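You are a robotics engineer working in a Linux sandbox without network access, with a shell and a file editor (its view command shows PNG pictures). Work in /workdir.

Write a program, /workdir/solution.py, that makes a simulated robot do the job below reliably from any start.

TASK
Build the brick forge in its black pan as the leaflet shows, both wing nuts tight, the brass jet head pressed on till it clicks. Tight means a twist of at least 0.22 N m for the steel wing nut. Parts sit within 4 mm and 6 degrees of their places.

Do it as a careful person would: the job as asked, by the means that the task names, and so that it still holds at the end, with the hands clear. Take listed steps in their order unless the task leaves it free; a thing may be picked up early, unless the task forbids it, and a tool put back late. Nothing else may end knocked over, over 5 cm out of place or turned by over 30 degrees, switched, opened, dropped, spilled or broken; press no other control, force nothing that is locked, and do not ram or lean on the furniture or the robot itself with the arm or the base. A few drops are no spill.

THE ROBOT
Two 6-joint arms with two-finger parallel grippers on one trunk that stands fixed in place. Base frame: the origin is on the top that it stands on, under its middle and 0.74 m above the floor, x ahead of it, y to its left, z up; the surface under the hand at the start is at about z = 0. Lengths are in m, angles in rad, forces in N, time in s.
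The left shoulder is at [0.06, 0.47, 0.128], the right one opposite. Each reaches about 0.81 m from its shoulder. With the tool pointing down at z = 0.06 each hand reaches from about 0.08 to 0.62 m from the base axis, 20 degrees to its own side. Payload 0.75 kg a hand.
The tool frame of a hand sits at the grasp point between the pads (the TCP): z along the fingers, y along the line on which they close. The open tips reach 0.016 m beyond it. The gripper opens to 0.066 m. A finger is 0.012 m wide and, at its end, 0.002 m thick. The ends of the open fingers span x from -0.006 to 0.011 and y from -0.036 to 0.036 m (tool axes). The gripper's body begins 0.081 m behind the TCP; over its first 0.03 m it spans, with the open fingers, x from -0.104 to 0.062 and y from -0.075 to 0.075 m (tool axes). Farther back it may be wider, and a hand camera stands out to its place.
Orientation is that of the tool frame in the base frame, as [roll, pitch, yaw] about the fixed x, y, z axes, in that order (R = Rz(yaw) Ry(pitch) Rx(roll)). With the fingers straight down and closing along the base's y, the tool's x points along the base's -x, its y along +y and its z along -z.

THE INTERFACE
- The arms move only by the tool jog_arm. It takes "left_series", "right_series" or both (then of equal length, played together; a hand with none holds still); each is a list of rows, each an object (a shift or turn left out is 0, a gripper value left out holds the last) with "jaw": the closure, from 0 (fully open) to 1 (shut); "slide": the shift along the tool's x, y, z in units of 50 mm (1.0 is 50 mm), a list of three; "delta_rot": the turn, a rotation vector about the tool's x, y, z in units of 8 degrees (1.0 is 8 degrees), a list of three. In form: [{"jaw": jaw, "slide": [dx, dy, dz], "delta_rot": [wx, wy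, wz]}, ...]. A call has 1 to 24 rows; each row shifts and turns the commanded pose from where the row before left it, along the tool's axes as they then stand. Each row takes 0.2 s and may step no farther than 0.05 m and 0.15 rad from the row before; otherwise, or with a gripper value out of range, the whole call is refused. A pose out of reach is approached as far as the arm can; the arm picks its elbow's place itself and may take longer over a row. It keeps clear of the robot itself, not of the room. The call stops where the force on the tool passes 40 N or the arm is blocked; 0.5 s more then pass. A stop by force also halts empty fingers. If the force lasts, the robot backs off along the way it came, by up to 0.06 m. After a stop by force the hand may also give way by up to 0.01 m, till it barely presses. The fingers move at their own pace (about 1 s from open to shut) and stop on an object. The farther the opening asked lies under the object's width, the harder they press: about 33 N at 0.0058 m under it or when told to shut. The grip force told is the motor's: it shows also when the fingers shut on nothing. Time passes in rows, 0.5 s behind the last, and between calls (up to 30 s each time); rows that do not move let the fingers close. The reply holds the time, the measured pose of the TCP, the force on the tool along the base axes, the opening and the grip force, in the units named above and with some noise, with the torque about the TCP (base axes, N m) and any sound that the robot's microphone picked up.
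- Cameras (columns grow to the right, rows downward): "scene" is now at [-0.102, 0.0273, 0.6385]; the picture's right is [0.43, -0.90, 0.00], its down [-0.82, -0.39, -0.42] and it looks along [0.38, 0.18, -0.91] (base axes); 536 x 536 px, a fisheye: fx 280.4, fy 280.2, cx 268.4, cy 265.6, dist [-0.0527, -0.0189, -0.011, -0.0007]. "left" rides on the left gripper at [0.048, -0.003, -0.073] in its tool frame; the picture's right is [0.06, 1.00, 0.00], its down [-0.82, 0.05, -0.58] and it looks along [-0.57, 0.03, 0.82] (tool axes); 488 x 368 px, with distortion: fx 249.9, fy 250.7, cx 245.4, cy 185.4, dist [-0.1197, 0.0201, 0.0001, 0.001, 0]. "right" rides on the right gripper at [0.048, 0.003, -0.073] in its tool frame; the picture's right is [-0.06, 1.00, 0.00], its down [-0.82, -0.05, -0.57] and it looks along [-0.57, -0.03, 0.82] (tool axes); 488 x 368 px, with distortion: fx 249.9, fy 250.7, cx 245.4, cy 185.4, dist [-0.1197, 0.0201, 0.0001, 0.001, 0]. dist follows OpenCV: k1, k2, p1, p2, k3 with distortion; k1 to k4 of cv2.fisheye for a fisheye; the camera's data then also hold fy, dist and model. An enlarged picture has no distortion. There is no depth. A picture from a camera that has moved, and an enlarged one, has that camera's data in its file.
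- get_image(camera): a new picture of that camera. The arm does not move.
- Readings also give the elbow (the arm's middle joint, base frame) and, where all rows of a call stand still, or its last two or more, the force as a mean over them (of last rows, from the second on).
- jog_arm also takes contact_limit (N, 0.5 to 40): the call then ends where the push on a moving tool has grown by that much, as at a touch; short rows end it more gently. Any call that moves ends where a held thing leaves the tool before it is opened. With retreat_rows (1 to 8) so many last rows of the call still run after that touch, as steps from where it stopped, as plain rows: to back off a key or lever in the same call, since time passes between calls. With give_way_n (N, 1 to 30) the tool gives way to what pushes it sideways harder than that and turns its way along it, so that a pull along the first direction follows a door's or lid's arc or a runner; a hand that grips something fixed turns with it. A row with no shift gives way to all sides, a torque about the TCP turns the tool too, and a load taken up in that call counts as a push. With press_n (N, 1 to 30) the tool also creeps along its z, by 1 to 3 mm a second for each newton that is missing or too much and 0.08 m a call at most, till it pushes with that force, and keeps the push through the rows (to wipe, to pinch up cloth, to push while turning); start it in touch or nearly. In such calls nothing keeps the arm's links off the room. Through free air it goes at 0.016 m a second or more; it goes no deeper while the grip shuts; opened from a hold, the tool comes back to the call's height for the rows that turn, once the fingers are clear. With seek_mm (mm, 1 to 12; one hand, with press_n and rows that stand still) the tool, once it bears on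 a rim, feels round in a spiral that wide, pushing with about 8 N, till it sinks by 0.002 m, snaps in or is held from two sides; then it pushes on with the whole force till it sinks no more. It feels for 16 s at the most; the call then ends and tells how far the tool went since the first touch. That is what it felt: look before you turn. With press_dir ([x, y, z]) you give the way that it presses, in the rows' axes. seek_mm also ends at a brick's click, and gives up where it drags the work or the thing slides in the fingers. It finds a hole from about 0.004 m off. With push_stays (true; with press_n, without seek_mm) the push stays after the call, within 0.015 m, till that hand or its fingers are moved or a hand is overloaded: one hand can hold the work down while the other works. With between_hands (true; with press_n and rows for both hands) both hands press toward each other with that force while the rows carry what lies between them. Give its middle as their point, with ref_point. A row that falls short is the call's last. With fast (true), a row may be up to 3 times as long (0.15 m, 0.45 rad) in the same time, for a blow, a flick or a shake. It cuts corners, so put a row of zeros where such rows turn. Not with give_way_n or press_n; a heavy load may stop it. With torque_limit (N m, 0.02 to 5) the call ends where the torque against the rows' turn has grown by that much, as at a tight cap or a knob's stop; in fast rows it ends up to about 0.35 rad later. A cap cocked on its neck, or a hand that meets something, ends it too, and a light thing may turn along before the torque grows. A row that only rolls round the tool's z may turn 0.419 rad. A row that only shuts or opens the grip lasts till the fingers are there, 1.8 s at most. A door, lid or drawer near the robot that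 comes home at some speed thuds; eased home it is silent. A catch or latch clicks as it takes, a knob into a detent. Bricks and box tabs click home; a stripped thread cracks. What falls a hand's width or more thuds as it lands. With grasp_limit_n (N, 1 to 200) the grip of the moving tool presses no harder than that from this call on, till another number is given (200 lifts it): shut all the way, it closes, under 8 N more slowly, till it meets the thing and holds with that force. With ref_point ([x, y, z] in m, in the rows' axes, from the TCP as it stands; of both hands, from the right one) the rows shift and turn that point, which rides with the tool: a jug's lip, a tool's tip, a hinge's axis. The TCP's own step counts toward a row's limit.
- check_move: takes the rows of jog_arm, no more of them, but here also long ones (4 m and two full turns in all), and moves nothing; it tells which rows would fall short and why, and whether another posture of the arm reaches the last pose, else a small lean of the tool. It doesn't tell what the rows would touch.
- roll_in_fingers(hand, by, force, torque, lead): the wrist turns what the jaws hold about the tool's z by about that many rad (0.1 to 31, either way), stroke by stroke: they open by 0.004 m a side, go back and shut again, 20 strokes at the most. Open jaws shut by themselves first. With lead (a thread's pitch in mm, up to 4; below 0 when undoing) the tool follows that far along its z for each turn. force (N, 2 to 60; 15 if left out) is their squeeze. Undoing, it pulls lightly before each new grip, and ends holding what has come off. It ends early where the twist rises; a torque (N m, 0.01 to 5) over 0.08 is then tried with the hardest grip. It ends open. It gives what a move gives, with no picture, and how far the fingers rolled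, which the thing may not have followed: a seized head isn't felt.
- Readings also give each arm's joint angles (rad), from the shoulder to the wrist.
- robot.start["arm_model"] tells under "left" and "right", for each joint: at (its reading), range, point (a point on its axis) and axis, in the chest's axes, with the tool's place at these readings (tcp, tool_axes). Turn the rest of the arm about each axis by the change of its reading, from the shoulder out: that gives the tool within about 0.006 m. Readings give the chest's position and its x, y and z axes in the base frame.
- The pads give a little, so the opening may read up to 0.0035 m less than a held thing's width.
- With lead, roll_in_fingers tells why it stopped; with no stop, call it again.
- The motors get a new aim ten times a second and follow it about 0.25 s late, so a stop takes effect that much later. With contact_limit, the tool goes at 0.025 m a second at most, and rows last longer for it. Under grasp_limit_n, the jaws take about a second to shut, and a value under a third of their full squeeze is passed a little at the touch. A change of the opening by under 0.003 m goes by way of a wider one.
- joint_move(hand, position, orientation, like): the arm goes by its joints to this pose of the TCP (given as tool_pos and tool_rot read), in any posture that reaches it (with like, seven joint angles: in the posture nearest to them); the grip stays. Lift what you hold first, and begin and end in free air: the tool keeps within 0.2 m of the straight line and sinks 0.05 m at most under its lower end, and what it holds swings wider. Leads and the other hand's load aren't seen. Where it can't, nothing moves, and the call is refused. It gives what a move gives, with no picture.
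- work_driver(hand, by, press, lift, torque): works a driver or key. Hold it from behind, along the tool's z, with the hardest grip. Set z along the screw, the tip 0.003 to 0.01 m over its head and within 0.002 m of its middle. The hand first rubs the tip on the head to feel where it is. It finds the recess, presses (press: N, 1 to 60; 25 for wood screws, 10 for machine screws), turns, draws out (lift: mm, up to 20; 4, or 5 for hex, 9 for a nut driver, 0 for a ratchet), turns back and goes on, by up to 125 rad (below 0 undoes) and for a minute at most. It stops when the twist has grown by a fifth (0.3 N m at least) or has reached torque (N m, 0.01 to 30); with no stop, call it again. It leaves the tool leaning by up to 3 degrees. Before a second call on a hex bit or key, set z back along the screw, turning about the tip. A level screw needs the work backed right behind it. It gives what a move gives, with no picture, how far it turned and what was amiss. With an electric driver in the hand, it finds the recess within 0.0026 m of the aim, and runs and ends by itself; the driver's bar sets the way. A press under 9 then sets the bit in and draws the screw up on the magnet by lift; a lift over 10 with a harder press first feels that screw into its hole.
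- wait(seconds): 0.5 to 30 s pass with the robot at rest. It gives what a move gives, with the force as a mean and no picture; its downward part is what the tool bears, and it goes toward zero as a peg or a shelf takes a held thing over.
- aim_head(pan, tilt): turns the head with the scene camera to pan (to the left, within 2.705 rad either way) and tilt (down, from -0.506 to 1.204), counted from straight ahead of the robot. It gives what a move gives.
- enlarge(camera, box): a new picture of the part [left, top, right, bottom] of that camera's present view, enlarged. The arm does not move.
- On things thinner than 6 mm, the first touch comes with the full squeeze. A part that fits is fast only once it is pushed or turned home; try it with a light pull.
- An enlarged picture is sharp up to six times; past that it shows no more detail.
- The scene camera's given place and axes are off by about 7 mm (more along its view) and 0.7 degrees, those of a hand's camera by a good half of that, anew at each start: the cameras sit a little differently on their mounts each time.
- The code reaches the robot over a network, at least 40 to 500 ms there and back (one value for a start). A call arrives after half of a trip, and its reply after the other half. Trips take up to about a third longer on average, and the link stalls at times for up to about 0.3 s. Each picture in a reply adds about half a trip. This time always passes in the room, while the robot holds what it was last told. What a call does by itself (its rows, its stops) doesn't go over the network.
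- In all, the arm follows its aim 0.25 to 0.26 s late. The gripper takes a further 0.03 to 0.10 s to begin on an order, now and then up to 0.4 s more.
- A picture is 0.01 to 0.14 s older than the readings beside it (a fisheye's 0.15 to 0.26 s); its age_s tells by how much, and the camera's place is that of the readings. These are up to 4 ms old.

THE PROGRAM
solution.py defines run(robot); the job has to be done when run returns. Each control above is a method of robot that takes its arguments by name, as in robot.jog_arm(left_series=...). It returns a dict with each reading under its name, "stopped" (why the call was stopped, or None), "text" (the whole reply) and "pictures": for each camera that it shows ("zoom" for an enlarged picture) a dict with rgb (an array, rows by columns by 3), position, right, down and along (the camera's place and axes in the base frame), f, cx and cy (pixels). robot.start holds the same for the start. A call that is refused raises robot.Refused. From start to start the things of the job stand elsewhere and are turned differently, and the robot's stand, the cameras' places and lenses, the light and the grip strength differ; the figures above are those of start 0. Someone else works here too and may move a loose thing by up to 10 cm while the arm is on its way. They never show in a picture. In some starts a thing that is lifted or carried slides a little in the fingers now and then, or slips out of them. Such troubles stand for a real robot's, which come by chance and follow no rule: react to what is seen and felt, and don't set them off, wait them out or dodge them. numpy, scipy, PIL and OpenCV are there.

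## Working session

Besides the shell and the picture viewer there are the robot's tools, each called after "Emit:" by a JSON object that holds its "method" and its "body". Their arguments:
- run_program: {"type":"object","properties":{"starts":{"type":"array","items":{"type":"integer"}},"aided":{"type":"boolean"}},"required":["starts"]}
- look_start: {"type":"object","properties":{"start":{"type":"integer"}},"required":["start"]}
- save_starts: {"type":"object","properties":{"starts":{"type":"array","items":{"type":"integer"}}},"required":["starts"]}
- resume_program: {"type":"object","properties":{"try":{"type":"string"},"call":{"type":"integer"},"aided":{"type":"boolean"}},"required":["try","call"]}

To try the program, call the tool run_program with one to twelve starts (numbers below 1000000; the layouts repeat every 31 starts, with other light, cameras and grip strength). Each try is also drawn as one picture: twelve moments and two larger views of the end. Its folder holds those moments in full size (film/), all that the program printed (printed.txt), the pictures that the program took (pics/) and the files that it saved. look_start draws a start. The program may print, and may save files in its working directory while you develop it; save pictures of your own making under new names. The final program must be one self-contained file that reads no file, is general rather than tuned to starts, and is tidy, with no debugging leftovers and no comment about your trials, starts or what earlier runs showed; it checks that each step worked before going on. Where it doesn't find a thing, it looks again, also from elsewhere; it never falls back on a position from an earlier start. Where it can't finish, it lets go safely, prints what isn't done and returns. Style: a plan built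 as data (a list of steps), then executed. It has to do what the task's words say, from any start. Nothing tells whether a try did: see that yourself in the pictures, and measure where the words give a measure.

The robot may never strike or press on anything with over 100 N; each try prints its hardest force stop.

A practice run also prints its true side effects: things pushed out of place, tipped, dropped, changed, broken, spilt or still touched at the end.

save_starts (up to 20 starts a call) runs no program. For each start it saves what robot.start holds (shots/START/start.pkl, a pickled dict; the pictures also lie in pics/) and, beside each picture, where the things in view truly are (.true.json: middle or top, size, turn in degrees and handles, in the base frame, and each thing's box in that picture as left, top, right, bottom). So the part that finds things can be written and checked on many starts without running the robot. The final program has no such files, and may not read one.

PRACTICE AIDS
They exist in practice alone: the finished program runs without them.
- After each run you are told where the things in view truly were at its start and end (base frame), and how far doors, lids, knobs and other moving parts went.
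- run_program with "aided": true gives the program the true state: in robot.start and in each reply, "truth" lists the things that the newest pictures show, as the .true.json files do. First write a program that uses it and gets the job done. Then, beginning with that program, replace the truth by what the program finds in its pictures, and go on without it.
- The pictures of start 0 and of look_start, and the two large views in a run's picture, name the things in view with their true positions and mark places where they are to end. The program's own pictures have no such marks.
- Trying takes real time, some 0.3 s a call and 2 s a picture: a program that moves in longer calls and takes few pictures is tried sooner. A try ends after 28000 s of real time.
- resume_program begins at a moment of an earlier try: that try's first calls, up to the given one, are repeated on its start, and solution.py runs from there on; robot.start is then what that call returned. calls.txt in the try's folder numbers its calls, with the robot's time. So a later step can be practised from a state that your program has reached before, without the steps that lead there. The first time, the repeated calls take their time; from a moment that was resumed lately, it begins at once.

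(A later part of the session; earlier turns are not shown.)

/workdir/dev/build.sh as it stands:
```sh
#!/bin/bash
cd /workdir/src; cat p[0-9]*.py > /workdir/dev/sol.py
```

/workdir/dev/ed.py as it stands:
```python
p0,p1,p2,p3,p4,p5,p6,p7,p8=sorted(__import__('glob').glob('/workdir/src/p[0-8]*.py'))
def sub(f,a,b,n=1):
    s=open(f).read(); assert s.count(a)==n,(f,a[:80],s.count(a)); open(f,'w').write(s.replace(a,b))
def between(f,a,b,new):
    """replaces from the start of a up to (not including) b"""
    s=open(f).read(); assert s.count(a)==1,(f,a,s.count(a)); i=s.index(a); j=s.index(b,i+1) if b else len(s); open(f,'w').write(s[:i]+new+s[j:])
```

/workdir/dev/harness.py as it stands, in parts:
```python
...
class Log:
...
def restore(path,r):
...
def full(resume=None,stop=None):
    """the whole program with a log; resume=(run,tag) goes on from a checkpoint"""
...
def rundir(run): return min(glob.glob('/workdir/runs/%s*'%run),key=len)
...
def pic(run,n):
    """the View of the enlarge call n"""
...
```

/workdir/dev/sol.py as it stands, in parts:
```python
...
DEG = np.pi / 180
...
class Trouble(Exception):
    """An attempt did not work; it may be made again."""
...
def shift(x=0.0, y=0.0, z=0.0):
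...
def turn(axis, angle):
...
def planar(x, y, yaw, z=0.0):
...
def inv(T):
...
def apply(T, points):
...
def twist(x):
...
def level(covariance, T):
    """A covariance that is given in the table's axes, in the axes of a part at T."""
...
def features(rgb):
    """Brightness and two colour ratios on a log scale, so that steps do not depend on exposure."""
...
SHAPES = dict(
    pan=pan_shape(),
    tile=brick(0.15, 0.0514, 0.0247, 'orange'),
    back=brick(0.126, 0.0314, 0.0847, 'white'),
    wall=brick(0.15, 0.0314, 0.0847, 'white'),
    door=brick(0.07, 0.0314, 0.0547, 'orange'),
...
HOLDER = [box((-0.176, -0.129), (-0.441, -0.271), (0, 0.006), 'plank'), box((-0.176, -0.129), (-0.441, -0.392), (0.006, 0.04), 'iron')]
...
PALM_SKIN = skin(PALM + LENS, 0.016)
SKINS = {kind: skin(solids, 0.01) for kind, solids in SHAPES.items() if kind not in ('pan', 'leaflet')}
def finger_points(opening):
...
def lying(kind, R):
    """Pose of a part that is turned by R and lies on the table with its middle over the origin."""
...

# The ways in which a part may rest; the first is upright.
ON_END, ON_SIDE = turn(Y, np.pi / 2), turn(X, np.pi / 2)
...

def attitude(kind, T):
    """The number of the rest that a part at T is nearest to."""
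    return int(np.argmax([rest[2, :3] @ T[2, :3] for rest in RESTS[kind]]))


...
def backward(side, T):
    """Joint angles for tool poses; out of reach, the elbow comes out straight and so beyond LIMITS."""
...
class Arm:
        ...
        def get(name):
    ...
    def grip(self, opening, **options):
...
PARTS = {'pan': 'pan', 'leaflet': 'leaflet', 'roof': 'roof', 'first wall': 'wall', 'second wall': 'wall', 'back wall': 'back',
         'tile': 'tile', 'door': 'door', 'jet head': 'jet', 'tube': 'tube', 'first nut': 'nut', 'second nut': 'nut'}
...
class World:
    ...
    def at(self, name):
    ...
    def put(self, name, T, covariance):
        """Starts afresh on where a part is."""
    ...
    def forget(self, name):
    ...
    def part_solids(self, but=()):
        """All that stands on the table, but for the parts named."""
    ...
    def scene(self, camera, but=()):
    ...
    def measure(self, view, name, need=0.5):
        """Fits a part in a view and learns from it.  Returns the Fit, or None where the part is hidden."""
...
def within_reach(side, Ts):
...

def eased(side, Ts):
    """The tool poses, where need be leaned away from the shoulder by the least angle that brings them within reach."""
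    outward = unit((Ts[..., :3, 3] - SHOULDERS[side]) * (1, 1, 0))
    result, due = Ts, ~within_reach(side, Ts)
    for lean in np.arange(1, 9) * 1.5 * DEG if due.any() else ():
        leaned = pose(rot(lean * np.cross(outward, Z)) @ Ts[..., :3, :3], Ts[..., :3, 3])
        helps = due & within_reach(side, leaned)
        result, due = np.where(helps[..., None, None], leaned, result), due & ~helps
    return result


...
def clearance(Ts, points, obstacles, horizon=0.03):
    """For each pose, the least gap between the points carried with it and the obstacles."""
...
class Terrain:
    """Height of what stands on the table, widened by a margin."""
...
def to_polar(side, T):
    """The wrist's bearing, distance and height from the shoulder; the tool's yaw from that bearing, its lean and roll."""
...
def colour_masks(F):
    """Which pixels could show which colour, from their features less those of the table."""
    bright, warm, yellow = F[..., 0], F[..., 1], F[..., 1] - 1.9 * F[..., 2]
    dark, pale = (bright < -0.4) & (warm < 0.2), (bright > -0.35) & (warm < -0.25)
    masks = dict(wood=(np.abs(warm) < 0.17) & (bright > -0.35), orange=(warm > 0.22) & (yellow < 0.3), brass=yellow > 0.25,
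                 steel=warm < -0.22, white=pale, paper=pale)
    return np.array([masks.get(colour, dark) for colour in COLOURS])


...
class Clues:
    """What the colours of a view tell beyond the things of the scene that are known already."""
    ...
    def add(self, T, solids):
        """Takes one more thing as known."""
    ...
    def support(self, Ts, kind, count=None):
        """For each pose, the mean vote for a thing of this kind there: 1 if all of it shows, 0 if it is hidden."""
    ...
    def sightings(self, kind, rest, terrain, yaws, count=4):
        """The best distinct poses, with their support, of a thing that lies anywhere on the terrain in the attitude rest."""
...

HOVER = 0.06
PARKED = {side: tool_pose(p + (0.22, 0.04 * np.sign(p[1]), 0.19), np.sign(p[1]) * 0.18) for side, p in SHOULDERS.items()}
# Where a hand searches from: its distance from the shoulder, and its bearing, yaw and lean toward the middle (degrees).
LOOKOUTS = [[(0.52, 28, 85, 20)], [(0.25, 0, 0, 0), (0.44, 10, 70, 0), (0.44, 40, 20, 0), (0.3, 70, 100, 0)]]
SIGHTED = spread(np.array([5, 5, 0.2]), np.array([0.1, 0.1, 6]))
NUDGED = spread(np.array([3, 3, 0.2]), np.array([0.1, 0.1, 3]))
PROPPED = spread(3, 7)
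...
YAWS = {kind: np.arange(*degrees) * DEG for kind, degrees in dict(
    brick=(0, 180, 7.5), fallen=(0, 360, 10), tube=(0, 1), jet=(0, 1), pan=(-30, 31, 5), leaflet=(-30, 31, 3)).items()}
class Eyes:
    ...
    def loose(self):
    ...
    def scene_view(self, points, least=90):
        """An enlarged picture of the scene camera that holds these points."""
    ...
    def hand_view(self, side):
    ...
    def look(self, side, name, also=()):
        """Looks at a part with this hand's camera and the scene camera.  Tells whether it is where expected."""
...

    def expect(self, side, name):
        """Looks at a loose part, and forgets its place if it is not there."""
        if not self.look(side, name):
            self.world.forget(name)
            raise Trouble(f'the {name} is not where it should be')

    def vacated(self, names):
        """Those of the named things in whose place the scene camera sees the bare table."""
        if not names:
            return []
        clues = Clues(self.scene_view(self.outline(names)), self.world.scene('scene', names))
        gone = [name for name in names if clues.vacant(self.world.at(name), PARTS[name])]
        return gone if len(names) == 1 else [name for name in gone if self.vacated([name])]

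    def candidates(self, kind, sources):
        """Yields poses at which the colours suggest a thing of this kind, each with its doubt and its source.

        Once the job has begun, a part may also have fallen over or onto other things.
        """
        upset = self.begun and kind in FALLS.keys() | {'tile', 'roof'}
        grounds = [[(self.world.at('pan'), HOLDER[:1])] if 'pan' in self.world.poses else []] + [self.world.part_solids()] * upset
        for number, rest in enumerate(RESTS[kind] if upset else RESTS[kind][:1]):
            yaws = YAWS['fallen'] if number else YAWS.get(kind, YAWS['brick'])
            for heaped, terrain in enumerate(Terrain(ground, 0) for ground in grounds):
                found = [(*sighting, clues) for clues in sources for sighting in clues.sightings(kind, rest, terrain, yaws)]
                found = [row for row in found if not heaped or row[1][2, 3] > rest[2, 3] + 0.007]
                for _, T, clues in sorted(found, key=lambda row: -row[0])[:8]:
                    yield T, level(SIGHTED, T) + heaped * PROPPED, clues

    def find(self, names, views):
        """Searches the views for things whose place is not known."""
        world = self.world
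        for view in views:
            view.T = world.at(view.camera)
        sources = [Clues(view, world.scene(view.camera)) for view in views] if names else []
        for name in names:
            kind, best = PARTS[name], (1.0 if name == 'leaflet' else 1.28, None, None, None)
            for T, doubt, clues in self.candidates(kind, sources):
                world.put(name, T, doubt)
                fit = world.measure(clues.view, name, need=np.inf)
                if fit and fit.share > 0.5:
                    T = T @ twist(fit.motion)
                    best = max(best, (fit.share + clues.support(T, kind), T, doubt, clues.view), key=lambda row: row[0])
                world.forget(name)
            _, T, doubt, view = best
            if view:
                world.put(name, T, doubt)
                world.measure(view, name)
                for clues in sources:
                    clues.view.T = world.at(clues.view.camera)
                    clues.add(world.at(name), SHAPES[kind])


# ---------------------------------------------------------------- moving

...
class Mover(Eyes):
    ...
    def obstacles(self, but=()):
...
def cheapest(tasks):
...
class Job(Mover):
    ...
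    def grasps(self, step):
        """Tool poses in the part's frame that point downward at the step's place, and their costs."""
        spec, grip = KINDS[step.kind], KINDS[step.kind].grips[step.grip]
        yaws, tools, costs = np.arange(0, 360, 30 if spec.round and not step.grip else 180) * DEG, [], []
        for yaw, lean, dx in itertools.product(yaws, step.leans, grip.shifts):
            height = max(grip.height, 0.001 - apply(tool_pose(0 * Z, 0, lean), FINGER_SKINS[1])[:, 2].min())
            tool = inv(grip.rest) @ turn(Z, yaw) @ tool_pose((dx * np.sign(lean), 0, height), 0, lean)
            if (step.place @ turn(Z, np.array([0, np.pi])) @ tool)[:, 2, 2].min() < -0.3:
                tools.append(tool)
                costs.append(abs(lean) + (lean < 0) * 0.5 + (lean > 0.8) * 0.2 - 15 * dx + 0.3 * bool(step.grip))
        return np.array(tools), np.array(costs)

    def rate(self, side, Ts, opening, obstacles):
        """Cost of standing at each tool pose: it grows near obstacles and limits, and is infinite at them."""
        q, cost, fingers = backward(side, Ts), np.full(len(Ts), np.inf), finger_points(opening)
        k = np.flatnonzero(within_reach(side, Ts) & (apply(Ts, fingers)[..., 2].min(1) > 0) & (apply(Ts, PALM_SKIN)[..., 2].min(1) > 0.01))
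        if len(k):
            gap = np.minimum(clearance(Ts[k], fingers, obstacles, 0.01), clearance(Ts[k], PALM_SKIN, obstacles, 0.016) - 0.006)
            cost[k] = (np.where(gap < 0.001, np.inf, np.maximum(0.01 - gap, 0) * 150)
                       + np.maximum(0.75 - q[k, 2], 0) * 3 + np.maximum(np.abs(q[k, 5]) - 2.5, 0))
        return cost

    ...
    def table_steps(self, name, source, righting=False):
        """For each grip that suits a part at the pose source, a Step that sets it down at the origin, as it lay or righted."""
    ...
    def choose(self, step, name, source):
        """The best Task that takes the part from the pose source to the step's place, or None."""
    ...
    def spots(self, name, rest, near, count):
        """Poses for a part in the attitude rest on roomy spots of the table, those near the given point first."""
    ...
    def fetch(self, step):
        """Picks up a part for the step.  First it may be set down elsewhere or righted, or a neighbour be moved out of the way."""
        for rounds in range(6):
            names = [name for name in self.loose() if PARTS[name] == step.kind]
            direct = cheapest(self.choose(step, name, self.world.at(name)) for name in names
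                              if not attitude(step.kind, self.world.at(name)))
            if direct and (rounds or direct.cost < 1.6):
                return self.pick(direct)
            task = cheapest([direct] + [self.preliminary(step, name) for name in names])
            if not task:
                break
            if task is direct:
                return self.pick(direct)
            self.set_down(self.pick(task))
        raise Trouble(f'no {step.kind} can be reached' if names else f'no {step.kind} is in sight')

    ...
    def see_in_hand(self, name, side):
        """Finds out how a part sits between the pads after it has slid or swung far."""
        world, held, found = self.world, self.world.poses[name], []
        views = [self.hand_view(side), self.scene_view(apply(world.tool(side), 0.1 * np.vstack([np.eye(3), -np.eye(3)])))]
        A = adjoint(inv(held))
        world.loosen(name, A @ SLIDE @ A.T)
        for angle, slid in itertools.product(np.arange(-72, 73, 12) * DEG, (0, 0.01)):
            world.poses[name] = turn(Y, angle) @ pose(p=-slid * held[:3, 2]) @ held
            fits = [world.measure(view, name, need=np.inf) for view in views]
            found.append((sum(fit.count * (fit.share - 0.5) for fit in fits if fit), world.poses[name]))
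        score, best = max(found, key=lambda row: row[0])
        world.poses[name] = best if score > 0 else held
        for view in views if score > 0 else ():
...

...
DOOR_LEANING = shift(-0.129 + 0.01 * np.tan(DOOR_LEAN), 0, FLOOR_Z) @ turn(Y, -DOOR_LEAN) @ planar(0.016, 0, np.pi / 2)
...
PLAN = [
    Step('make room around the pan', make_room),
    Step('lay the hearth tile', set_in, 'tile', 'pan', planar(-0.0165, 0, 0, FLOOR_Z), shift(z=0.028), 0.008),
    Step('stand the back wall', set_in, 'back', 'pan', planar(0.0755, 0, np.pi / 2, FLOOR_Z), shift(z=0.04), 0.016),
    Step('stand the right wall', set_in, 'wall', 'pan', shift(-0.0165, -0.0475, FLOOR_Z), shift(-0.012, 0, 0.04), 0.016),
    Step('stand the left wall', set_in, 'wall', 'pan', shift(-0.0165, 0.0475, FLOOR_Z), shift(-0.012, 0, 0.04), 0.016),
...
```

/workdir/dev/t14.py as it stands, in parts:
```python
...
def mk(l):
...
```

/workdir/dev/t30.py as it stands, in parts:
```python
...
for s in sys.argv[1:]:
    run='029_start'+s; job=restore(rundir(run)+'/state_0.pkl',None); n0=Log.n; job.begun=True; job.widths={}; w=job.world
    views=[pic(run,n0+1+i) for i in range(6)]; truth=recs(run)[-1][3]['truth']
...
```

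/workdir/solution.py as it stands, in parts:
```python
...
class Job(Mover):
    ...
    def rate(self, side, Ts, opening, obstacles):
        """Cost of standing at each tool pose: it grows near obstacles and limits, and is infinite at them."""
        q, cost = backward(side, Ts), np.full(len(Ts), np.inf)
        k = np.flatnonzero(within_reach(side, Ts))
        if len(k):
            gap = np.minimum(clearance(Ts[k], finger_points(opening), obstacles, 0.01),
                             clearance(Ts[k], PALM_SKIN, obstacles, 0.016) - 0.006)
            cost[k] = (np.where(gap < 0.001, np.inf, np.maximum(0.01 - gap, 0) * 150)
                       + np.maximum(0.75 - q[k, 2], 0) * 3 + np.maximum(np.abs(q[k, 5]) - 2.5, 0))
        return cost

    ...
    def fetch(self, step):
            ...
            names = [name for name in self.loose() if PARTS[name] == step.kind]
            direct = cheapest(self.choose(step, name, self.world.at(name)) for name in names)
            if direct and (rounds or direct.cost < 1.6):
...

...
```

View /tmp/f7.png

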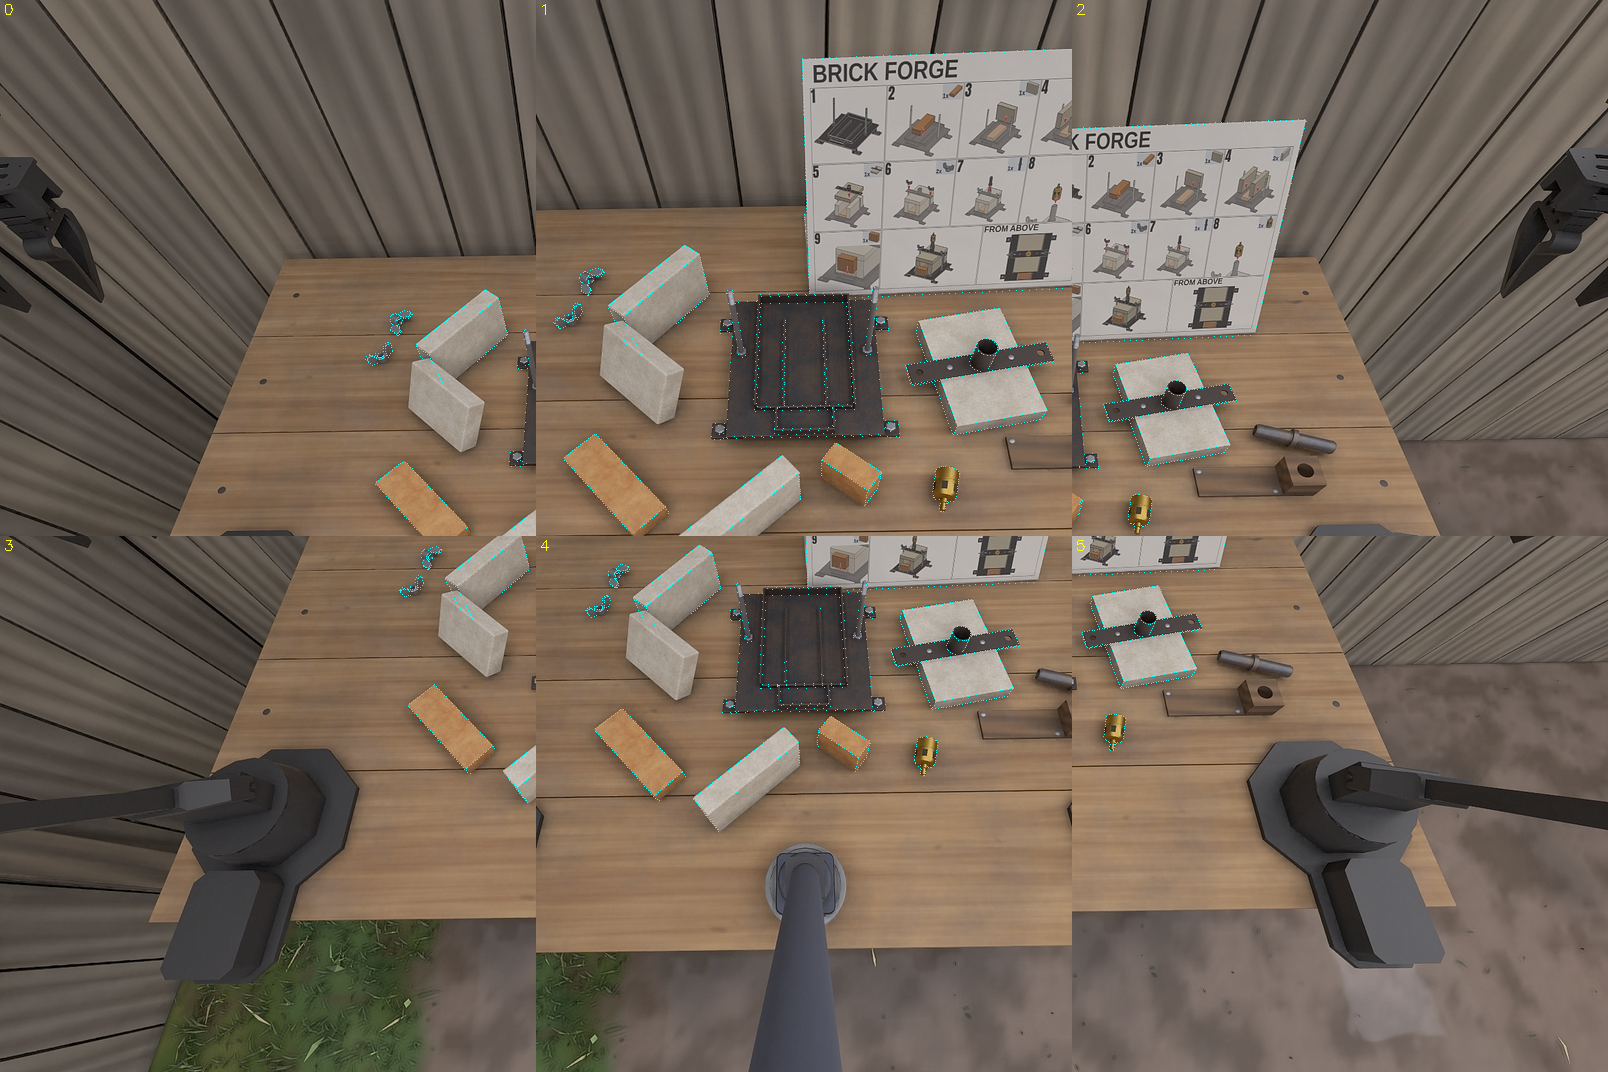

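View /tmp/f0.png

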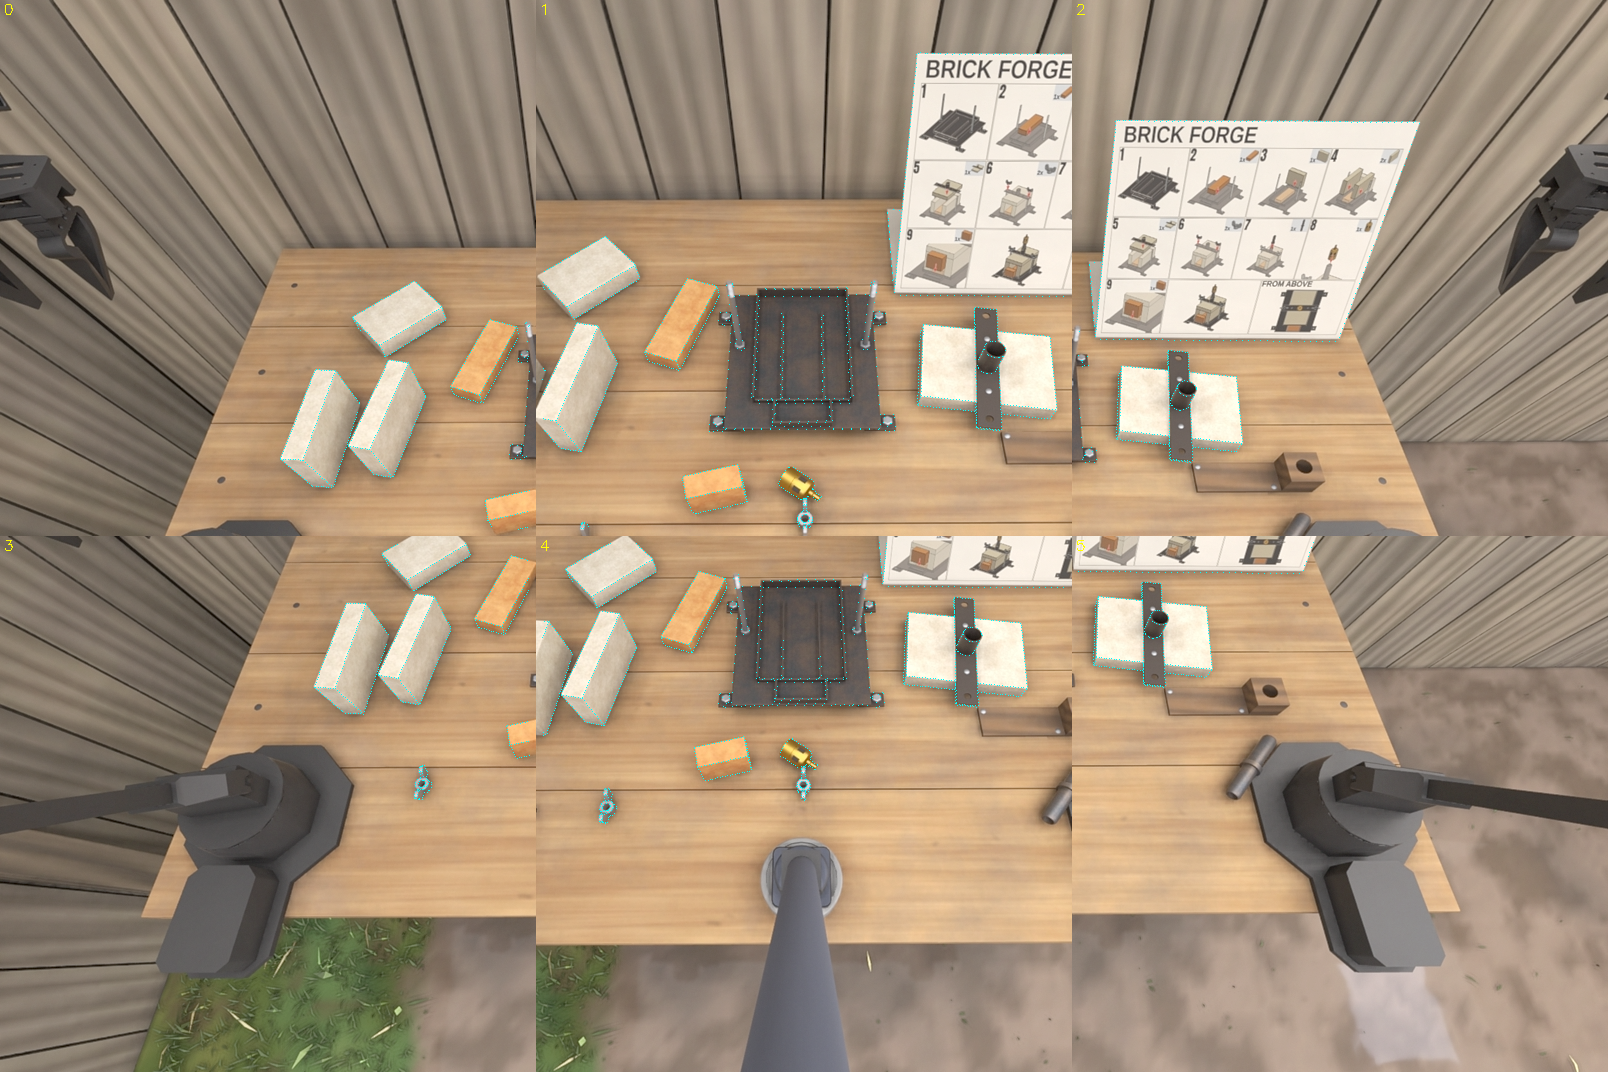

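```bash
cd /workdir/dev; export OMP_NUM_THREADS=1 OPENBLAS_NUM_THREADS=1; cat > t31.py <<'EOF'
from harness import *
for s,k,(x,y) in (('7',2,(222,438)),('0',5,(180,230))):
    run='029_start'+s; job=restore(rundir(run)+'/state_0.pkl',None); n0=Log.n; w=job.world
    v=pic(run,n0+1+k); F=features(cv2.GaussianBlur(v.rgb,(0,0),.7)); wood=np.median(F[F[...,1]>.6],0)
    line=(F[y-16:y+16,x+14] if s=='7' else F[y+14,x-26:x+8])-wood
    print(line[:,:2].T.round(2))
    job.begun=True; v.T=w.at('scene'); c=Clues(v,w.scene('scene'))
    for T,d,cl in job.candidates('tube',[c]):
        w.put('tube',T,d); f=w.measure(v,'tube',need=np.inf); print(T[:3,3].round(3),attitude('tube',T),c.support(T,'tube').round(2),f and (f.share.round(2),c.support(T@twist(f.motion),'tube').round(2))); w.forget('tube')
EOF
python t31.py
```

```text
[[ 0.08  0.1   0.1   0.11  0.11 -0.15 -0.33 -0.01  0.02 -0.01 -0.04 -0.05 -0.09 -0.33 -0.43 -0.21  0.01  0.08  0.05  0.02 -0.05 -0.18 -0.36 -0.56 -0.67 -0.78 -0.8  -0.79 -0.88 -0.84 -0.78 -0.65]
 [-0.02 -0.03 -0.03 -0.04 -0.09  0.06  0.21 -0.04 -0.03 -0.01 -0.   -0.05 -0.18 -0.32 -0.61 -0.8  -0.87 -0.88 -0.88 -0.85 -0.83 -0.78 -0.72 -0.63 -0.51 -0.32 -0.18 -0.08 -0.02 -0.01  0.01 -0.  ]]
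[ 0.22 -0.36  0.01] 0 0.23 (np.float64(0.34), np.float64(0.07))
[ 0.53 -0.32  0.  ] 0 0.22 (np.float64(0.47), np.float64(0.2))
[ 0.54 -0.32  0.  ] 0 0.21 (np.float64(0.46), np.float64(0.21))
[ 0.52 -0.31  0.02] 0 0.21 (np.float64(0.45), np.float64(0.3))
[ 0.31 -0.37  0.01] 1 0.56 (np.float64(0.58), np.float64(0.39))
[ 0.27 -0.47  0.01] 1 0.53 (np.float64(0.54), np.float64(0.36))
[ 0.28 -0.47  0.02] 1 0.47 (np.float64(0.54), np.float64(0.04))
[ 0.3  -0.38  0.01] 1 0.44 (np.float64(0.59), np.float64(0.37))
[[-0.44 -0.52 -0.59 -0.68 -0.75 -0.76 -0.77 -0.8  -0.79 -0.74 -0.68 -0.62 -0.55 -0.47 -0.35 -0.23 -0.12 -0.03  0.   -0.01 -0.07 -0.15 -0.26 -0.42 -0.56 -0.65 -0.61 -0.54 -0.51 -0.5  -0.49 -0.49
  -0.5  -0.5 ]
 [ 0.03  0.03  0.03  0.    0.01 -0.08 -0.2  -0.3  -0.4  -0.5  -0.6  -0.65 -0.69 -0.72 -0.76 -0.78 -0.79 -0.79 -0.79 -0.79 -0.79 -0.79 -0.77 -0.73 -0.69 -0.69 -0.72 -0.76 -0.78 -0.78 -0.78 -0.79
  -0.79 -0.79]]
[ 0.12 -0.34  0.  ] 0 0.58 (np.float64(0.33), np.float64(0.23))
[ 0.13 -0.36  0.  ] 0 0.54 (np.float64(0.35), np.float64(0.36))
[ 0.11 -0.33  0.  ] 0 0.48 (np.float64(0.33), np.float64(0.24))
[ 0.09 -0.32  0.  ] 0 0.47 (np.float64(0.21), np.float64(0.21))
[ 0.09 -0.32  0.01] 1 0.62 (np.float64(0.54), np.float64(0.54))
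[ 0.17 -0.4   0.01] 1 0.59 (np.float64(0.53), np.float64(0.46))
[ 0.1  -0.32  0.01] 1 0.51 (np.float64(0.53), np.float64(0.53))
[ 0.25 -0.42  0.02] 1 0.51 (np.float64(0.26), np.float64(0.09))
```

```bash
cd /workdir/dev; export OMP_NUM_THREADS=1 OPENBLAS_NUM_THREADS=1; python - <<'EOF'
from ed import *
between(p1,"# The ways in which a part may rest","def attitude(",'''# The ways in which a part may rest so that it can be gripped; the first is upright.
ON_END, ON_SIDE = turn(Y, np.pi / 2), turn(X, np.pi / 2)
FALLS = dict(door=[ON_END, ON_SIDE], tube=[ON_END], jet=[ON_END], nut=[ON_END @ turn(Z, (90 + roll) * DEG) for roll in (-16, 16)])
RESTS = {kind: [np.eye(4)] + [lying(kind, R) for R in FALLS.get(kind, [])] for kind in SHAPES}
# Further ways in which a part may lie after a fall: its tilts about its x and about its y (degrees).
ASKEW = {kind: [lying(kind, turn(axis, angle * DEG)) for axis, angles in zip((X, Y), tilts) for angle in angles]
         for kind, tilts in dict(tile=((30,), (15,)), back=((90, 25, 55), (15,)), wall=((90, 25, 55), (15,)), roof=((15,), (15,)),
                                 door=((25, 60), (25, 60)), tube=((), (70, 110)), jet=(), nut=()).items()}


''')
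sub(p6,"""                 steel=warm < -0.22, white=pale, paper=pale)""","""                 steel=warm < -0.22, iron=dark | (warm < -0.45), white=pale, paper=pale)""")
between(p7,"        upset = self.begun and","    def find(",'''        upset = self.begun and kind in ASKEW
        grounds = [[(self.world.at('pan'), HOLDER[:1])] if 'pan' in self.world.poses else []] + [self.world.part_solids()] * upset
        terrains = [Terrain(ground, 0) for ground in grounds]
        for number, rest in enumerate(RESTS[kind] + ASKEW[kind] if upset else RESTS[kind][:1]):
            yaws = YAWS['fallen'] if number else YAWS.get(kind, YAWS['brick'])
            for heaped, terrain in enumerate(terrains):
                found = [(*sighting, clues) for clues in sources for sighting in clues.sightings(kind, rest, terrain, yaws)]
                found = [row for row in found if not heaped or row[1][2, 3] > rest[2, 3] + 0.007]
                for _, T, clues in sorted(found, key=lambda row: -row[0])[:8]:
                    yield T, level(SIGHTED, T) + PROPPED * (heaped or number >= len(RESTS[kind])), clues

''')
sub(p7,"""                world.forget(name)
            _, T, doubt, view = best""","""                world.forget(name)
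                if best[0] > 1.8:
                    break
            _, T, doubt, view = best""")
sub(p7,"""            direct = cheapest(self.choose(step, name, self.world.at(name)) for name in names
                              if not attitude(step.kind, self.world.at(name)))""","""            direct = cheapest(self.choose(step, name, self.world.at(name)) for name in names)""")
sub(p7,"""            _, T, doubt, view = best
""","""            _, T, doubt, view = best
            print('find', name, round(best[0], 2))
""")
EOF
bash build.sh; python t30.py 0 6 > /tmp/o1 & python t30.py 7 16 > /tmp/o2; wait; cat /tmp/o1 /tmp/o2
```

```text
029_start0 32s
   back wall att 0 d [ 8.  4. -1.] tilt 90 90 [0.532, 0.333, 0.016]
   jet head att 1 d [ 7.  2. -0.] tilt 90 90 [0.173, 0.001, 0.015]
   tube att 1 d [-5. 18. 28.] tilt 93 90 [0.123, -0.37, 0.015]
   first nut att 0 d [ 7.  3. -1.] tilt 0 0 [0.101, 0.267, 0.013]
   second nut att 0 d [ 5.  2. -1.] tilt 0 0 [0.132, -0.003, 0.013]
029_start6 32s
   door att 0 d [ 4. -1. -1.] tilt 0 0 [0.367, -0.414, 0.028]
   tube att 1 d [ 6. -2. -7.] tilt 93 90 [0.373, -0.384, 0.015]
   first nut att 0 d [ 4. -2. -1.] tilt 0 0 [0.195, -0.155, 0.013]
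   second nut att 2 d [ 3. -0. -0.] tilt 90 90 [0.325, 0.278, 0.009]
029_start7 51s
   back wall att 0 d [-6.  4. -2.] tilt 28 29 [0.345, 0.223, 0.044]
   jet head att 1 d [-5.  0.  0.] tilt 90 90 [0.177, -0.176, 0.015]
   tube att 1 d [-2. -0. -1.] tilt 90 90 [0.301, -0.428, 0.015]
   first nut att 2 d [-8.  5. -0.] tilt 90 90 [0.55, 0.341, 0.009]
029_start16 25s
   back wall att 0 d [ 9.  5. -6.] tilt 91 90 [0.387, 0.226, 0.03]
   door att 2 d [ 1.  1. -1.] tilt 90 90 [0.231, -0.217, 0.016]
   jet head att 1 d [ 1.  2. -0.] tilt 90 90 [0.133, -0.147, 0.015]
   first nut att 0 d [ 0.  2. -1.] tilt 0 0 [0.284, 0.206, 0.013]
```

```bash
cd /workdir/dev; export OMP_NUM_THREADS=1 OPENBLAS_NUM_THREADS=1; python - <<'EOF'
from ed import *
sub(p7,"""            print('find', name, round(best[0], 2))
""","")
between(p7,"    def candidates(self","# ---------------------------------------------------------------- moving",'''    def candidates(self, kind, sources):
        """Yields poses at which the colours suggest a thing of this kind, whether it lies askew there, and the source.

        Once the job has begun, a part may also have fallen over or onto other things.
        """
        upset = self.begun and kind in ASKEW
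        grounds = [[(self.world.at('pan'), HOLDER[:1])] if 'pan' in self.world.poses else []] + [self.world.part_solids()[1:]] * upset
        terrains = [Terrain(ground, 0) for ground in grounds]
        for number, rest in enumerate(RESTS[kind] + ASKEW[kind] if upset else RESTS[kind][:1]):
            yaws = YAWS['fallen'] if number else YAWS.get(kind, YAWS['brick'])
            for heaped, terrain in enumerate(terrains):
                found = [(*sighting, clues) for clues in sources for sighting in clues.sightings(kind, rest, terrain, yaws)]
                found = [row for row in found if not heaped or row[1][2, 3] > rest[2, 3] + 0.007]
                for _, T, clues in sorted(found, key=lambda row: -row[0])[:8]:
                    yield T, heaped or number >= len(RESTS[kind]), clues

    def find(self, names, views):
        """Searches the views for things whose place is not known."""
        world = self.world
        for view in views:
            view.T = world.at(view.camera)
        sources = [Clues(view, world.scene(view.camera)) for view in views] if names else []
        for name in names:
            kind, best = PARTS[name], (1.0 if name == 'leaflet' else 1.28, None, None, None)
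            for T, askew, clues in self.candidates(kind, sources):
                doubt = level(SIGHTED, T) + askew * PROPPED
                world.put(name, T, doubt)
                fit = world.measure(clues.view, name, need=np.inf)
                world.forget(name)
                if fit and fit.share > 0.5:
                    T = T @ twist(fit.motion)
                    against = min([other.support(T, kind) for other in sources if other.view.camera != clues.view.camera] + [0])
                    score = fit.share + clues.support(T, kind) + against - 0.1 * askew
                    best = max(best, (score, T, doubt, clues.view), key=lambda row: row[0])
                if best[0] > 1.8:
                    break
            _, T, doubt, view = best
            if view:
                world.put(name, T, doubt)
                world.measure(view, name)
                for clues in sources:
                    clues.view.T = world.at(clues.view.camera)
                    clues.add(world.at(name), SHAPES[kind])


''')
between(p7,"    def expect(self","    def vacated(",'''    def expect(self, side, name):
        """Looks at a loose part.  If it is not there, it is sought nearby."""
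        if not self.look(side, name):
            around = apply(self.world.at(name), 0.12 * AROUND)
            self.world.forget(name)
            self.find([name], [self.hand_view(side), self.scene_view(around)])
            raise Trouble(f'the {name} is not where it should be')

''')
sub(p7,"0.1 * np.vstack([np.eye(3), -np.eye(3)])","0.1 * AROUND")
sub(p7,"HOVER = 0.06\n","HOVER = 0.06\nAROUND = np.array([X, Y, Z, -X, -Y, -Z])\n")
EOF
bash build.sh
cat > t32.py <<'EOF'
"""planner on fallen parts in a built forge"""
from t14 import *
rng=np.random.default_rng(int(sys.argv[1]))
for kind in sys.argv[2:]:
  for trial in range(10):
    job=mk(0); w=job.world; job.begun=True
    for step in PLAN:
        if step.lead is None: continue
        n=[n for n in job.loose() if PARTS[n]==step.kind][0]
        if step.kind==kind: break
        w.put(n,w.at(step.base)@step.place,NUDGED); job.placed.append(n)
    if kind=='nut': w.forget('second nut')
    while True:
        k=rng.integers(1,len(RESTS[kind])); T=planar(rng.uniform(.12,.5),rng.uniform(-.35,.35),rng.uniform(0,6.3))@RESTS[kind][k]
        if clearance(T[None],SKINS[kind],job.obstacles([n])+[(w.at('pan')@shift(z=-.02),SHAPES['pan'][:1])])[0]>.01: break
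    w.put(n,T,NUDGED); out=[]
    def pick(t): out.append('%s%.0f(%.1f)'%(t.side[0].upper(),-np.arcsin((w.at(t.name)@t.tool)[2,0])/DEG,t.cost)); return t
    def set_down(t): out.append('[%s]>%s a%d'%(t.name,(w.at(t.base)@t.place)[:2,3],attitude(PARTS[t.name],t.spot))); w.put(t.name,w.at(t.base)@t.spot,NUDGED)
    job.pick=pick; job.set_down=set_down; t0=time.time()
    try: job.fetch(step._replace(place=DOOR_LEANING) if kind=='door' else step)
    except Trouble: out.append('NONE')
    print(kind,k,T[:2,3],'%.0fs'%(time.time()-t0),*out,flush=True)
EOF
(python t32.py 1 tube door > /tmp/o1 2>&1 & python t32.py 2 jet nut > /tmp/o2 2>&1; wait); cat /tmp/o1 /tmp/o2
```

```text
Still running in the background as job /tmp/bash_jobs.1000/47e4d9382e0b (pid 8713).
```

```bash
cat /tmp/o1 /tmp/o2
```

```text
tube 1 [0.28 0.27] 10s L34(1.8) [tube]>[0.23 0.18] a0 L34(0.6)
tube 1 [0.19 0.19] 11s L34(1.8) [tube]>[0.23 0.18] a0 L34(0.6)
tube 1 [0.26 0.15] 10s L34(1.8) [tube]>[0.23 0.18] a0 L34(0.6)
tube 1 [ 0.34 -0.29] 11s R34(1.8) [tube]>[0.23 0.18] a0 L34(0.6)
tube 1 [ 0.2  -0.11] 9s R34(1.8) [tube]>[0.23 0.18] a0 L34(0.6)
tube 1 [0.54 0.17] 12s L0(3.6) [tube]>[0.26 0.21] a1 L34(1.8) [tube]>[0.23 0.18] a0 L34(0.6)
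tube 1 [ 0.17 -0.23] 9s R34(2.4) [tube]>[0.23 0.18] a0 L34(0.6)
tube 1 [ 0.36 -0.23] 176s R0(2.2) [tube]>[ 0.21 -0.16] a1 L34(1.8) [tube]>[0.23 0.18] a0 L34(0.6)
tube 1 [0.19 0.01] 16s R0(2.2) [tube]>[ 0.21 -0.16] a1 L34(1.8) [tube]>[0.23 0.18] a0 L34(0.6)
tube 1 [ 0.31 -0.12] 11s R34(1.8) [tube]>[0.23 0.18] a0 L34(0.6)
door 2 [0.29 0.19] 7s L48(3.2) [door]>[0.19 0.07] a1 L48(2.7) [door]>[0.17 0.09] a0 L0(1.0)
door 2 [ 0.41 -0.19] 26s R0(2.2) [door]>[ 0.15 -0.07] a2 R48(3.2) [door]>[ 0.19 -0.11] a1 L48(2.7) [door]>[0.17 0.09] a0 L0(1.0)
door 1 [0.43 0.27] 5s L-34(3.1) [door]>[0.17 0.09] a0 L0(1.0)
door 1 [0.4  0.21] 4s L48(2.7) [door]>[0.17 0.09] a0 L0(1.0)
door 1 [0.34 0.22] 4s L-34(2.7) [door]>[0.17 0.09] a0 L0(1.0)
door 1 [0.16 0.  ] 7s L0(2.2) [door]>[0.15 0.07] a1 L48(2.7) [door]>[0.17 0.09] a0 L0(1.0)
door 2 [ 0.37 -0.35] 107s R48(3.2) [door]>[ 0.15 -0.11] a1 R0(2.2) [door]>[ 0.15 -0.11] a1 R0(2.2) [door]>[ 0.15 -0.11] a1 R0(2.2) [door]>[ 0.15 -0.11] a1 R0(2.2) [door]>[ 0.15 -0.11] a1 R0(2.2) [door]>[ 0.15 -0.11] a1 NONE
door 1 [0.45 0.25] 7s L0(2.2) [door]>[0.15 0.07] a1 L48(2.7) [door]>[0.17 0.09] a0 L0(1.0)
door 1 [0.21 0.16] 4s L48(2.7) [door]>[0.17 0.09] a0 L0(1.0)
door 2 [ 0.46 -0.29] 8s R48(3.2) [door]>[ 0.19 -0.11] a1 L48(2.7) [door]>[0.17 0.09] a0 L0(1.0)
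jet 1 [ 0.21 -0.12] 13s R48(2.3) [jet head]>[ 0.17 -0.09] a0 R27(0.7)
jet 1 [0.37 0.35] 12s L48(2.3) [jet head]>[0.23 0.18] a0 L27(0.7)
jet 1 [ 0.28 -0.24] 12s R48(2.4) [jet head]>[ 0.17 -0.09] a0 R27(0.7)
jet 1 [0.31 0.3 ] 304s L0(2.2) [jet head]>[ 0.2 -0. ] a1 L0(2.2) [jet head]>[ 0.2 -0. ] a1 L0(2.2) [jet head]>[ 0.2 -0. ] a1 L0(2.2) [jet head]>[ 0.2 -0. ] a1 L0(2.2) [jet head]>[ 0.2 -0. ] a1 L0(2.2) [jet head]>[ 0.2 -0. ] a1 NONE
jet 1 [0.27 0.29] 11s L48(2.5) [jet head]>[0.23 0.18] a0 L27(0.7)
```

```bash
cd /workdir/dev; export OMP_NUM_THREADS=1 OPENBLAS_NUM_THREADS=1; kill -- -$(cat /tmp/bash_jobs.1000/47e4d9382e0b/pid); python - <<'EOF'
from ed import *
sub(p7,"""            if (step.place @ turn(Z, np.array([0, np.pi])) @ tool)[:, 2, 2].min() < -0.3:""",
"""            if over_table(ends @ tool, grip.width).any():""")
sub(p7,"""        for yaw, lean, dx in itertools.product(yaws, step.leans, grip.shifts):""","""        ends = self.world.at(step.base) @ step.place @ turn(Z, np.array([0, np.pi]))
        for yaw, lean, dx in itertools.product(yaws, step.leans, grip.shifts):""")
sub(p7,"""Tool poses in the part's frame that point downward at the step's place, and their costs.""","""Tool poses in the part's frame that keep the hand over the table at the step's place, and their costs.""")
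sub(p7,"""        q, cost, fingers = backward(side, Ts), np.full(len(Ts), np.inf), finger_points(opening)
        k = np.flatnonzero(within_reach(side, Ts) & (apply(Ts, fingers)[..., 2].min(1) > 0) & (apply(Ts, PALM_SKIN)[..., 2].min(1) > 0.01))
        if len(k):
            gap = np.minimum(clearance(Ts[k], fingers, obstacles, 0.01), clearance(Ts[k], PALM_SKIN, obstacles, 0.016) - 0.006)
""","""        q, cost = backward(side, Ts), np.full(len(Ts), np.inf)
        k = np.flatnonzero(within_reach(side, Ts) & over_table(Ts, opening))
        if len(k):
            gap = np.minimum(clearance(Ts[k], finger_points(opening), obstacles, 0.01),
                             clearance(Ts[k], PALM_SKIN, obstacles, 0.016) - 0.006)
""")
sub(p5,"""def eased(side""","""def over_table(Ts, opening):
    fingers, palm = (Ts[:, 2, :3] @ points.T + Ts[:, 2, 3:] for points in (finger_points(opening), PALM_SKIN))
    return (fingers.min(1) > -0.001) & (palm.min(1) > 0.01)


def eased(side""")
EOF
bash build.sh
cat > t33.py <<'EOF'
from t14 import *
import sol
rng=np.random.default_rng(1); kind='tube'
for trial in range(8):
    job=mk(0); w=job.world; job.begun=True
    for step in PLAN:
        if step.lead is None: continue
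        n=[n for n in job.loose() if PARTS[n]==step.kind][0]
        if step.kind==kind: break
        w.put(n,w.at(step.base)@step.place,NUDGED); job.placed.append(n)
    while True:
        k=rng.integers(1,len(RESTS[kind])); T=planar(rng.uniform(.12,.5),rng.uniform(-.35,.35),rng.uniform(0,6.3))@RESTS[kind][k]
        if clearance(T[None],SKINS[kind],job.obstacles([n])+[(w.at('pan')@shift(z=-.02),SHAPES['pan'][:1])])[0]>.01: break
w.put(n,T,NUDGED); print(T)
r0=sol.routes
def r(side,A,B,*a,**k):
    f=next(r0(side,A,B,*a,**k),None); print(side,bool(f),backward(side,A),backward(side,B),to_polar(side,A),to_polar(side,B)); 
    if f: yield f
sol.routes=r
st=job.table_steps(n,T,True)[0]
for S in job.spots(n,st.place,np.array([.2,-.1]),1): print(bool(job.choose(st._replace(place=inv(w.at('pan'))@S),n,T)))
EOF
python t33.py
```

```text
[[-0.    0.71 -0.71  0.36]
 [-0.   -0.71 -0.71 -0.23]
 [-1.    0.    0.    0.01]
 [ 0.    0.    0.    1.  ]]
right False [ 0.55 -0.12  2.76  2.48  0.25 -2.67] [ 1.7   0.17  2.02 -0.9   1.26 -1.01] [ 0.55  0.17  0.04  0.24 -0.72 -0.  ] [1.7  0.35 0.11 1.44 0.86 0.  ]
right False [ 0.55 -0.12  2.76  2.48  0.25 -2.67] [ 1.66 -0.06  2.32 -1.16  0.85 -1.2 ] [ 0.55  0.17  0.04  0.24 -0.72 -0.  ] [1.66 0.27 0.11 2.   0.86 0.  ]
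right False [ 0.55 -0.12  2.76  2.48  0.25 -2.67] [ 1.42 -0.23  2.51 -1.42  0.28 -1.47] [ 0.55  0.17  0.04  0.24 -0.72 -0.  ] [1.42 0.22 0.11 2.76 0.86 0.  ]
right False [ 0.55 -0.12  2.76  2.48  0.25 -2.67] [ 1.06 -0.21  2.49  1.38  0.39  1.42] [ 0.55  0.17  0.04  0.24 -0.72 -0.  ] [ 1.06  0.22  0.11 -2.63  0.86  0.  ]
right False [ 0.55 -0.12  2.76  2.48  0.25 -2.67] [ 0.85 -0.02  2.28  1.11  0.92  1.16] [ 0.55  0.17  0.04  0.24 -0.72 -0.  ] [ 0.85  0.29  0.11 -1.9   0.86 -0.  ]
right False [ 0.55 -0.12  2.76  2.48  0.25 -2.67] [0.84 0.2  1.97 0.87 1.32 0.98] [ 0.55  0.17  0.04  0.24 -0.72 -0.  ] [ 0.84  0.37  0.11 -1.36  0.86 -0.  ]
right False [ 0.55 -0.12  2.76  2.48  0.25 -2.67] [ 1.36  0.66  1.21 -0.19  2.1  -0.24] [ 0.55  0.17  0.04  0.24 -0.72 -0.  ] [1.36 0.52 0.11 0.21 0.86 0.  ]
right False [ 0.55 -0.12  2.76  2.48  0.25 -2.67] [ 1.5   0.55  1.41 -0.46  1.91 -0.58] [ 0.55  0.17  0.04  0.24 -0.72 -0.  ] [ 1.5   0.49  0.11  0.59  0.86 -0.  ]
right True [ 0.52 -0.07  2.83  2.71  0.48 -2.93] [ 1.65  0.13  2.01 -0.79  1.21 -1.12] [ 0.52  0.15  0.02  0.26 -0.84  0.  ] [1.65 0.35 0.13 1.49 0.73 0.  ]
right False [-0.18 -0.4   1.67 -0.    1.88  0.  ] [ 0.41 -0.48  2.92  1.91  0.29 -2.18] [-0.18  0.22  0.39 -0.   -0.   -0.  ] [ 0.41  0.11  0.06  0.37 -0.84  0.  ]
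right True [ 0.52 -0.07  2.83  2.71  0.48 -2.93] [ 1.61 -0.07  2.27 -0.95  0.81 -1.42] [ 0.52  0.15  0.02  0.26 -0.84  0.  ] [1.61 0.28 0.13 2.06 0.73 0.  ]
right False [-0.18 -0.4   1.67 -0.    1.88  0.  ] [ 0.41 -0.48  2.92  1.91  0.29 -2.18] [-0.18  0.22  0.39 -0.   -0.   -0.  ] [ 0.41  0.11  0.06  0.37 -0.84  0.  ]
right True [ 0.52 -0.07  2.83  2.71  0.48 -2.93] [ 1.4  -0.22  2.43 -0.79  0.33 -2.11] [ 0.52  0.15  0.02  0.26 -0.84  0.  ] [1.4  0.23 0.13 2.79 0.73 0.  ]
right False [-0.18 -0.4   1.67 -0.    1.88  0.  ] [ 0.41 -0.48  2.92  1.91  0.29 -2.18] [-0.18  0.22  0.39 -0.   -0.   -0.  ] [ 0.41  0.11  0.06  0.37 -0.84  0.  ]
right True [ 0.52 -0.07  2.83  2.71  0.48 -2.93] [ 1.09 -0.21  2.41  0.9   0.41  1.92] [ 0.52  0.15  0.02  0.26 -0.84  0.  ] [ 1.09  0.24  0.13 -2.66  0.73  0.  ]
right False [-0.18 -0.4   1.67 -0.    1.88  0.  ] [ 0.41 -0.48  2.92  1.91  0.29 -2.18] [-0.18  0.22  0.39 -0.   -0.   -0.  ] [ 0.41  0.11  0.06  0.37 -0.84  0.  ]
False
```

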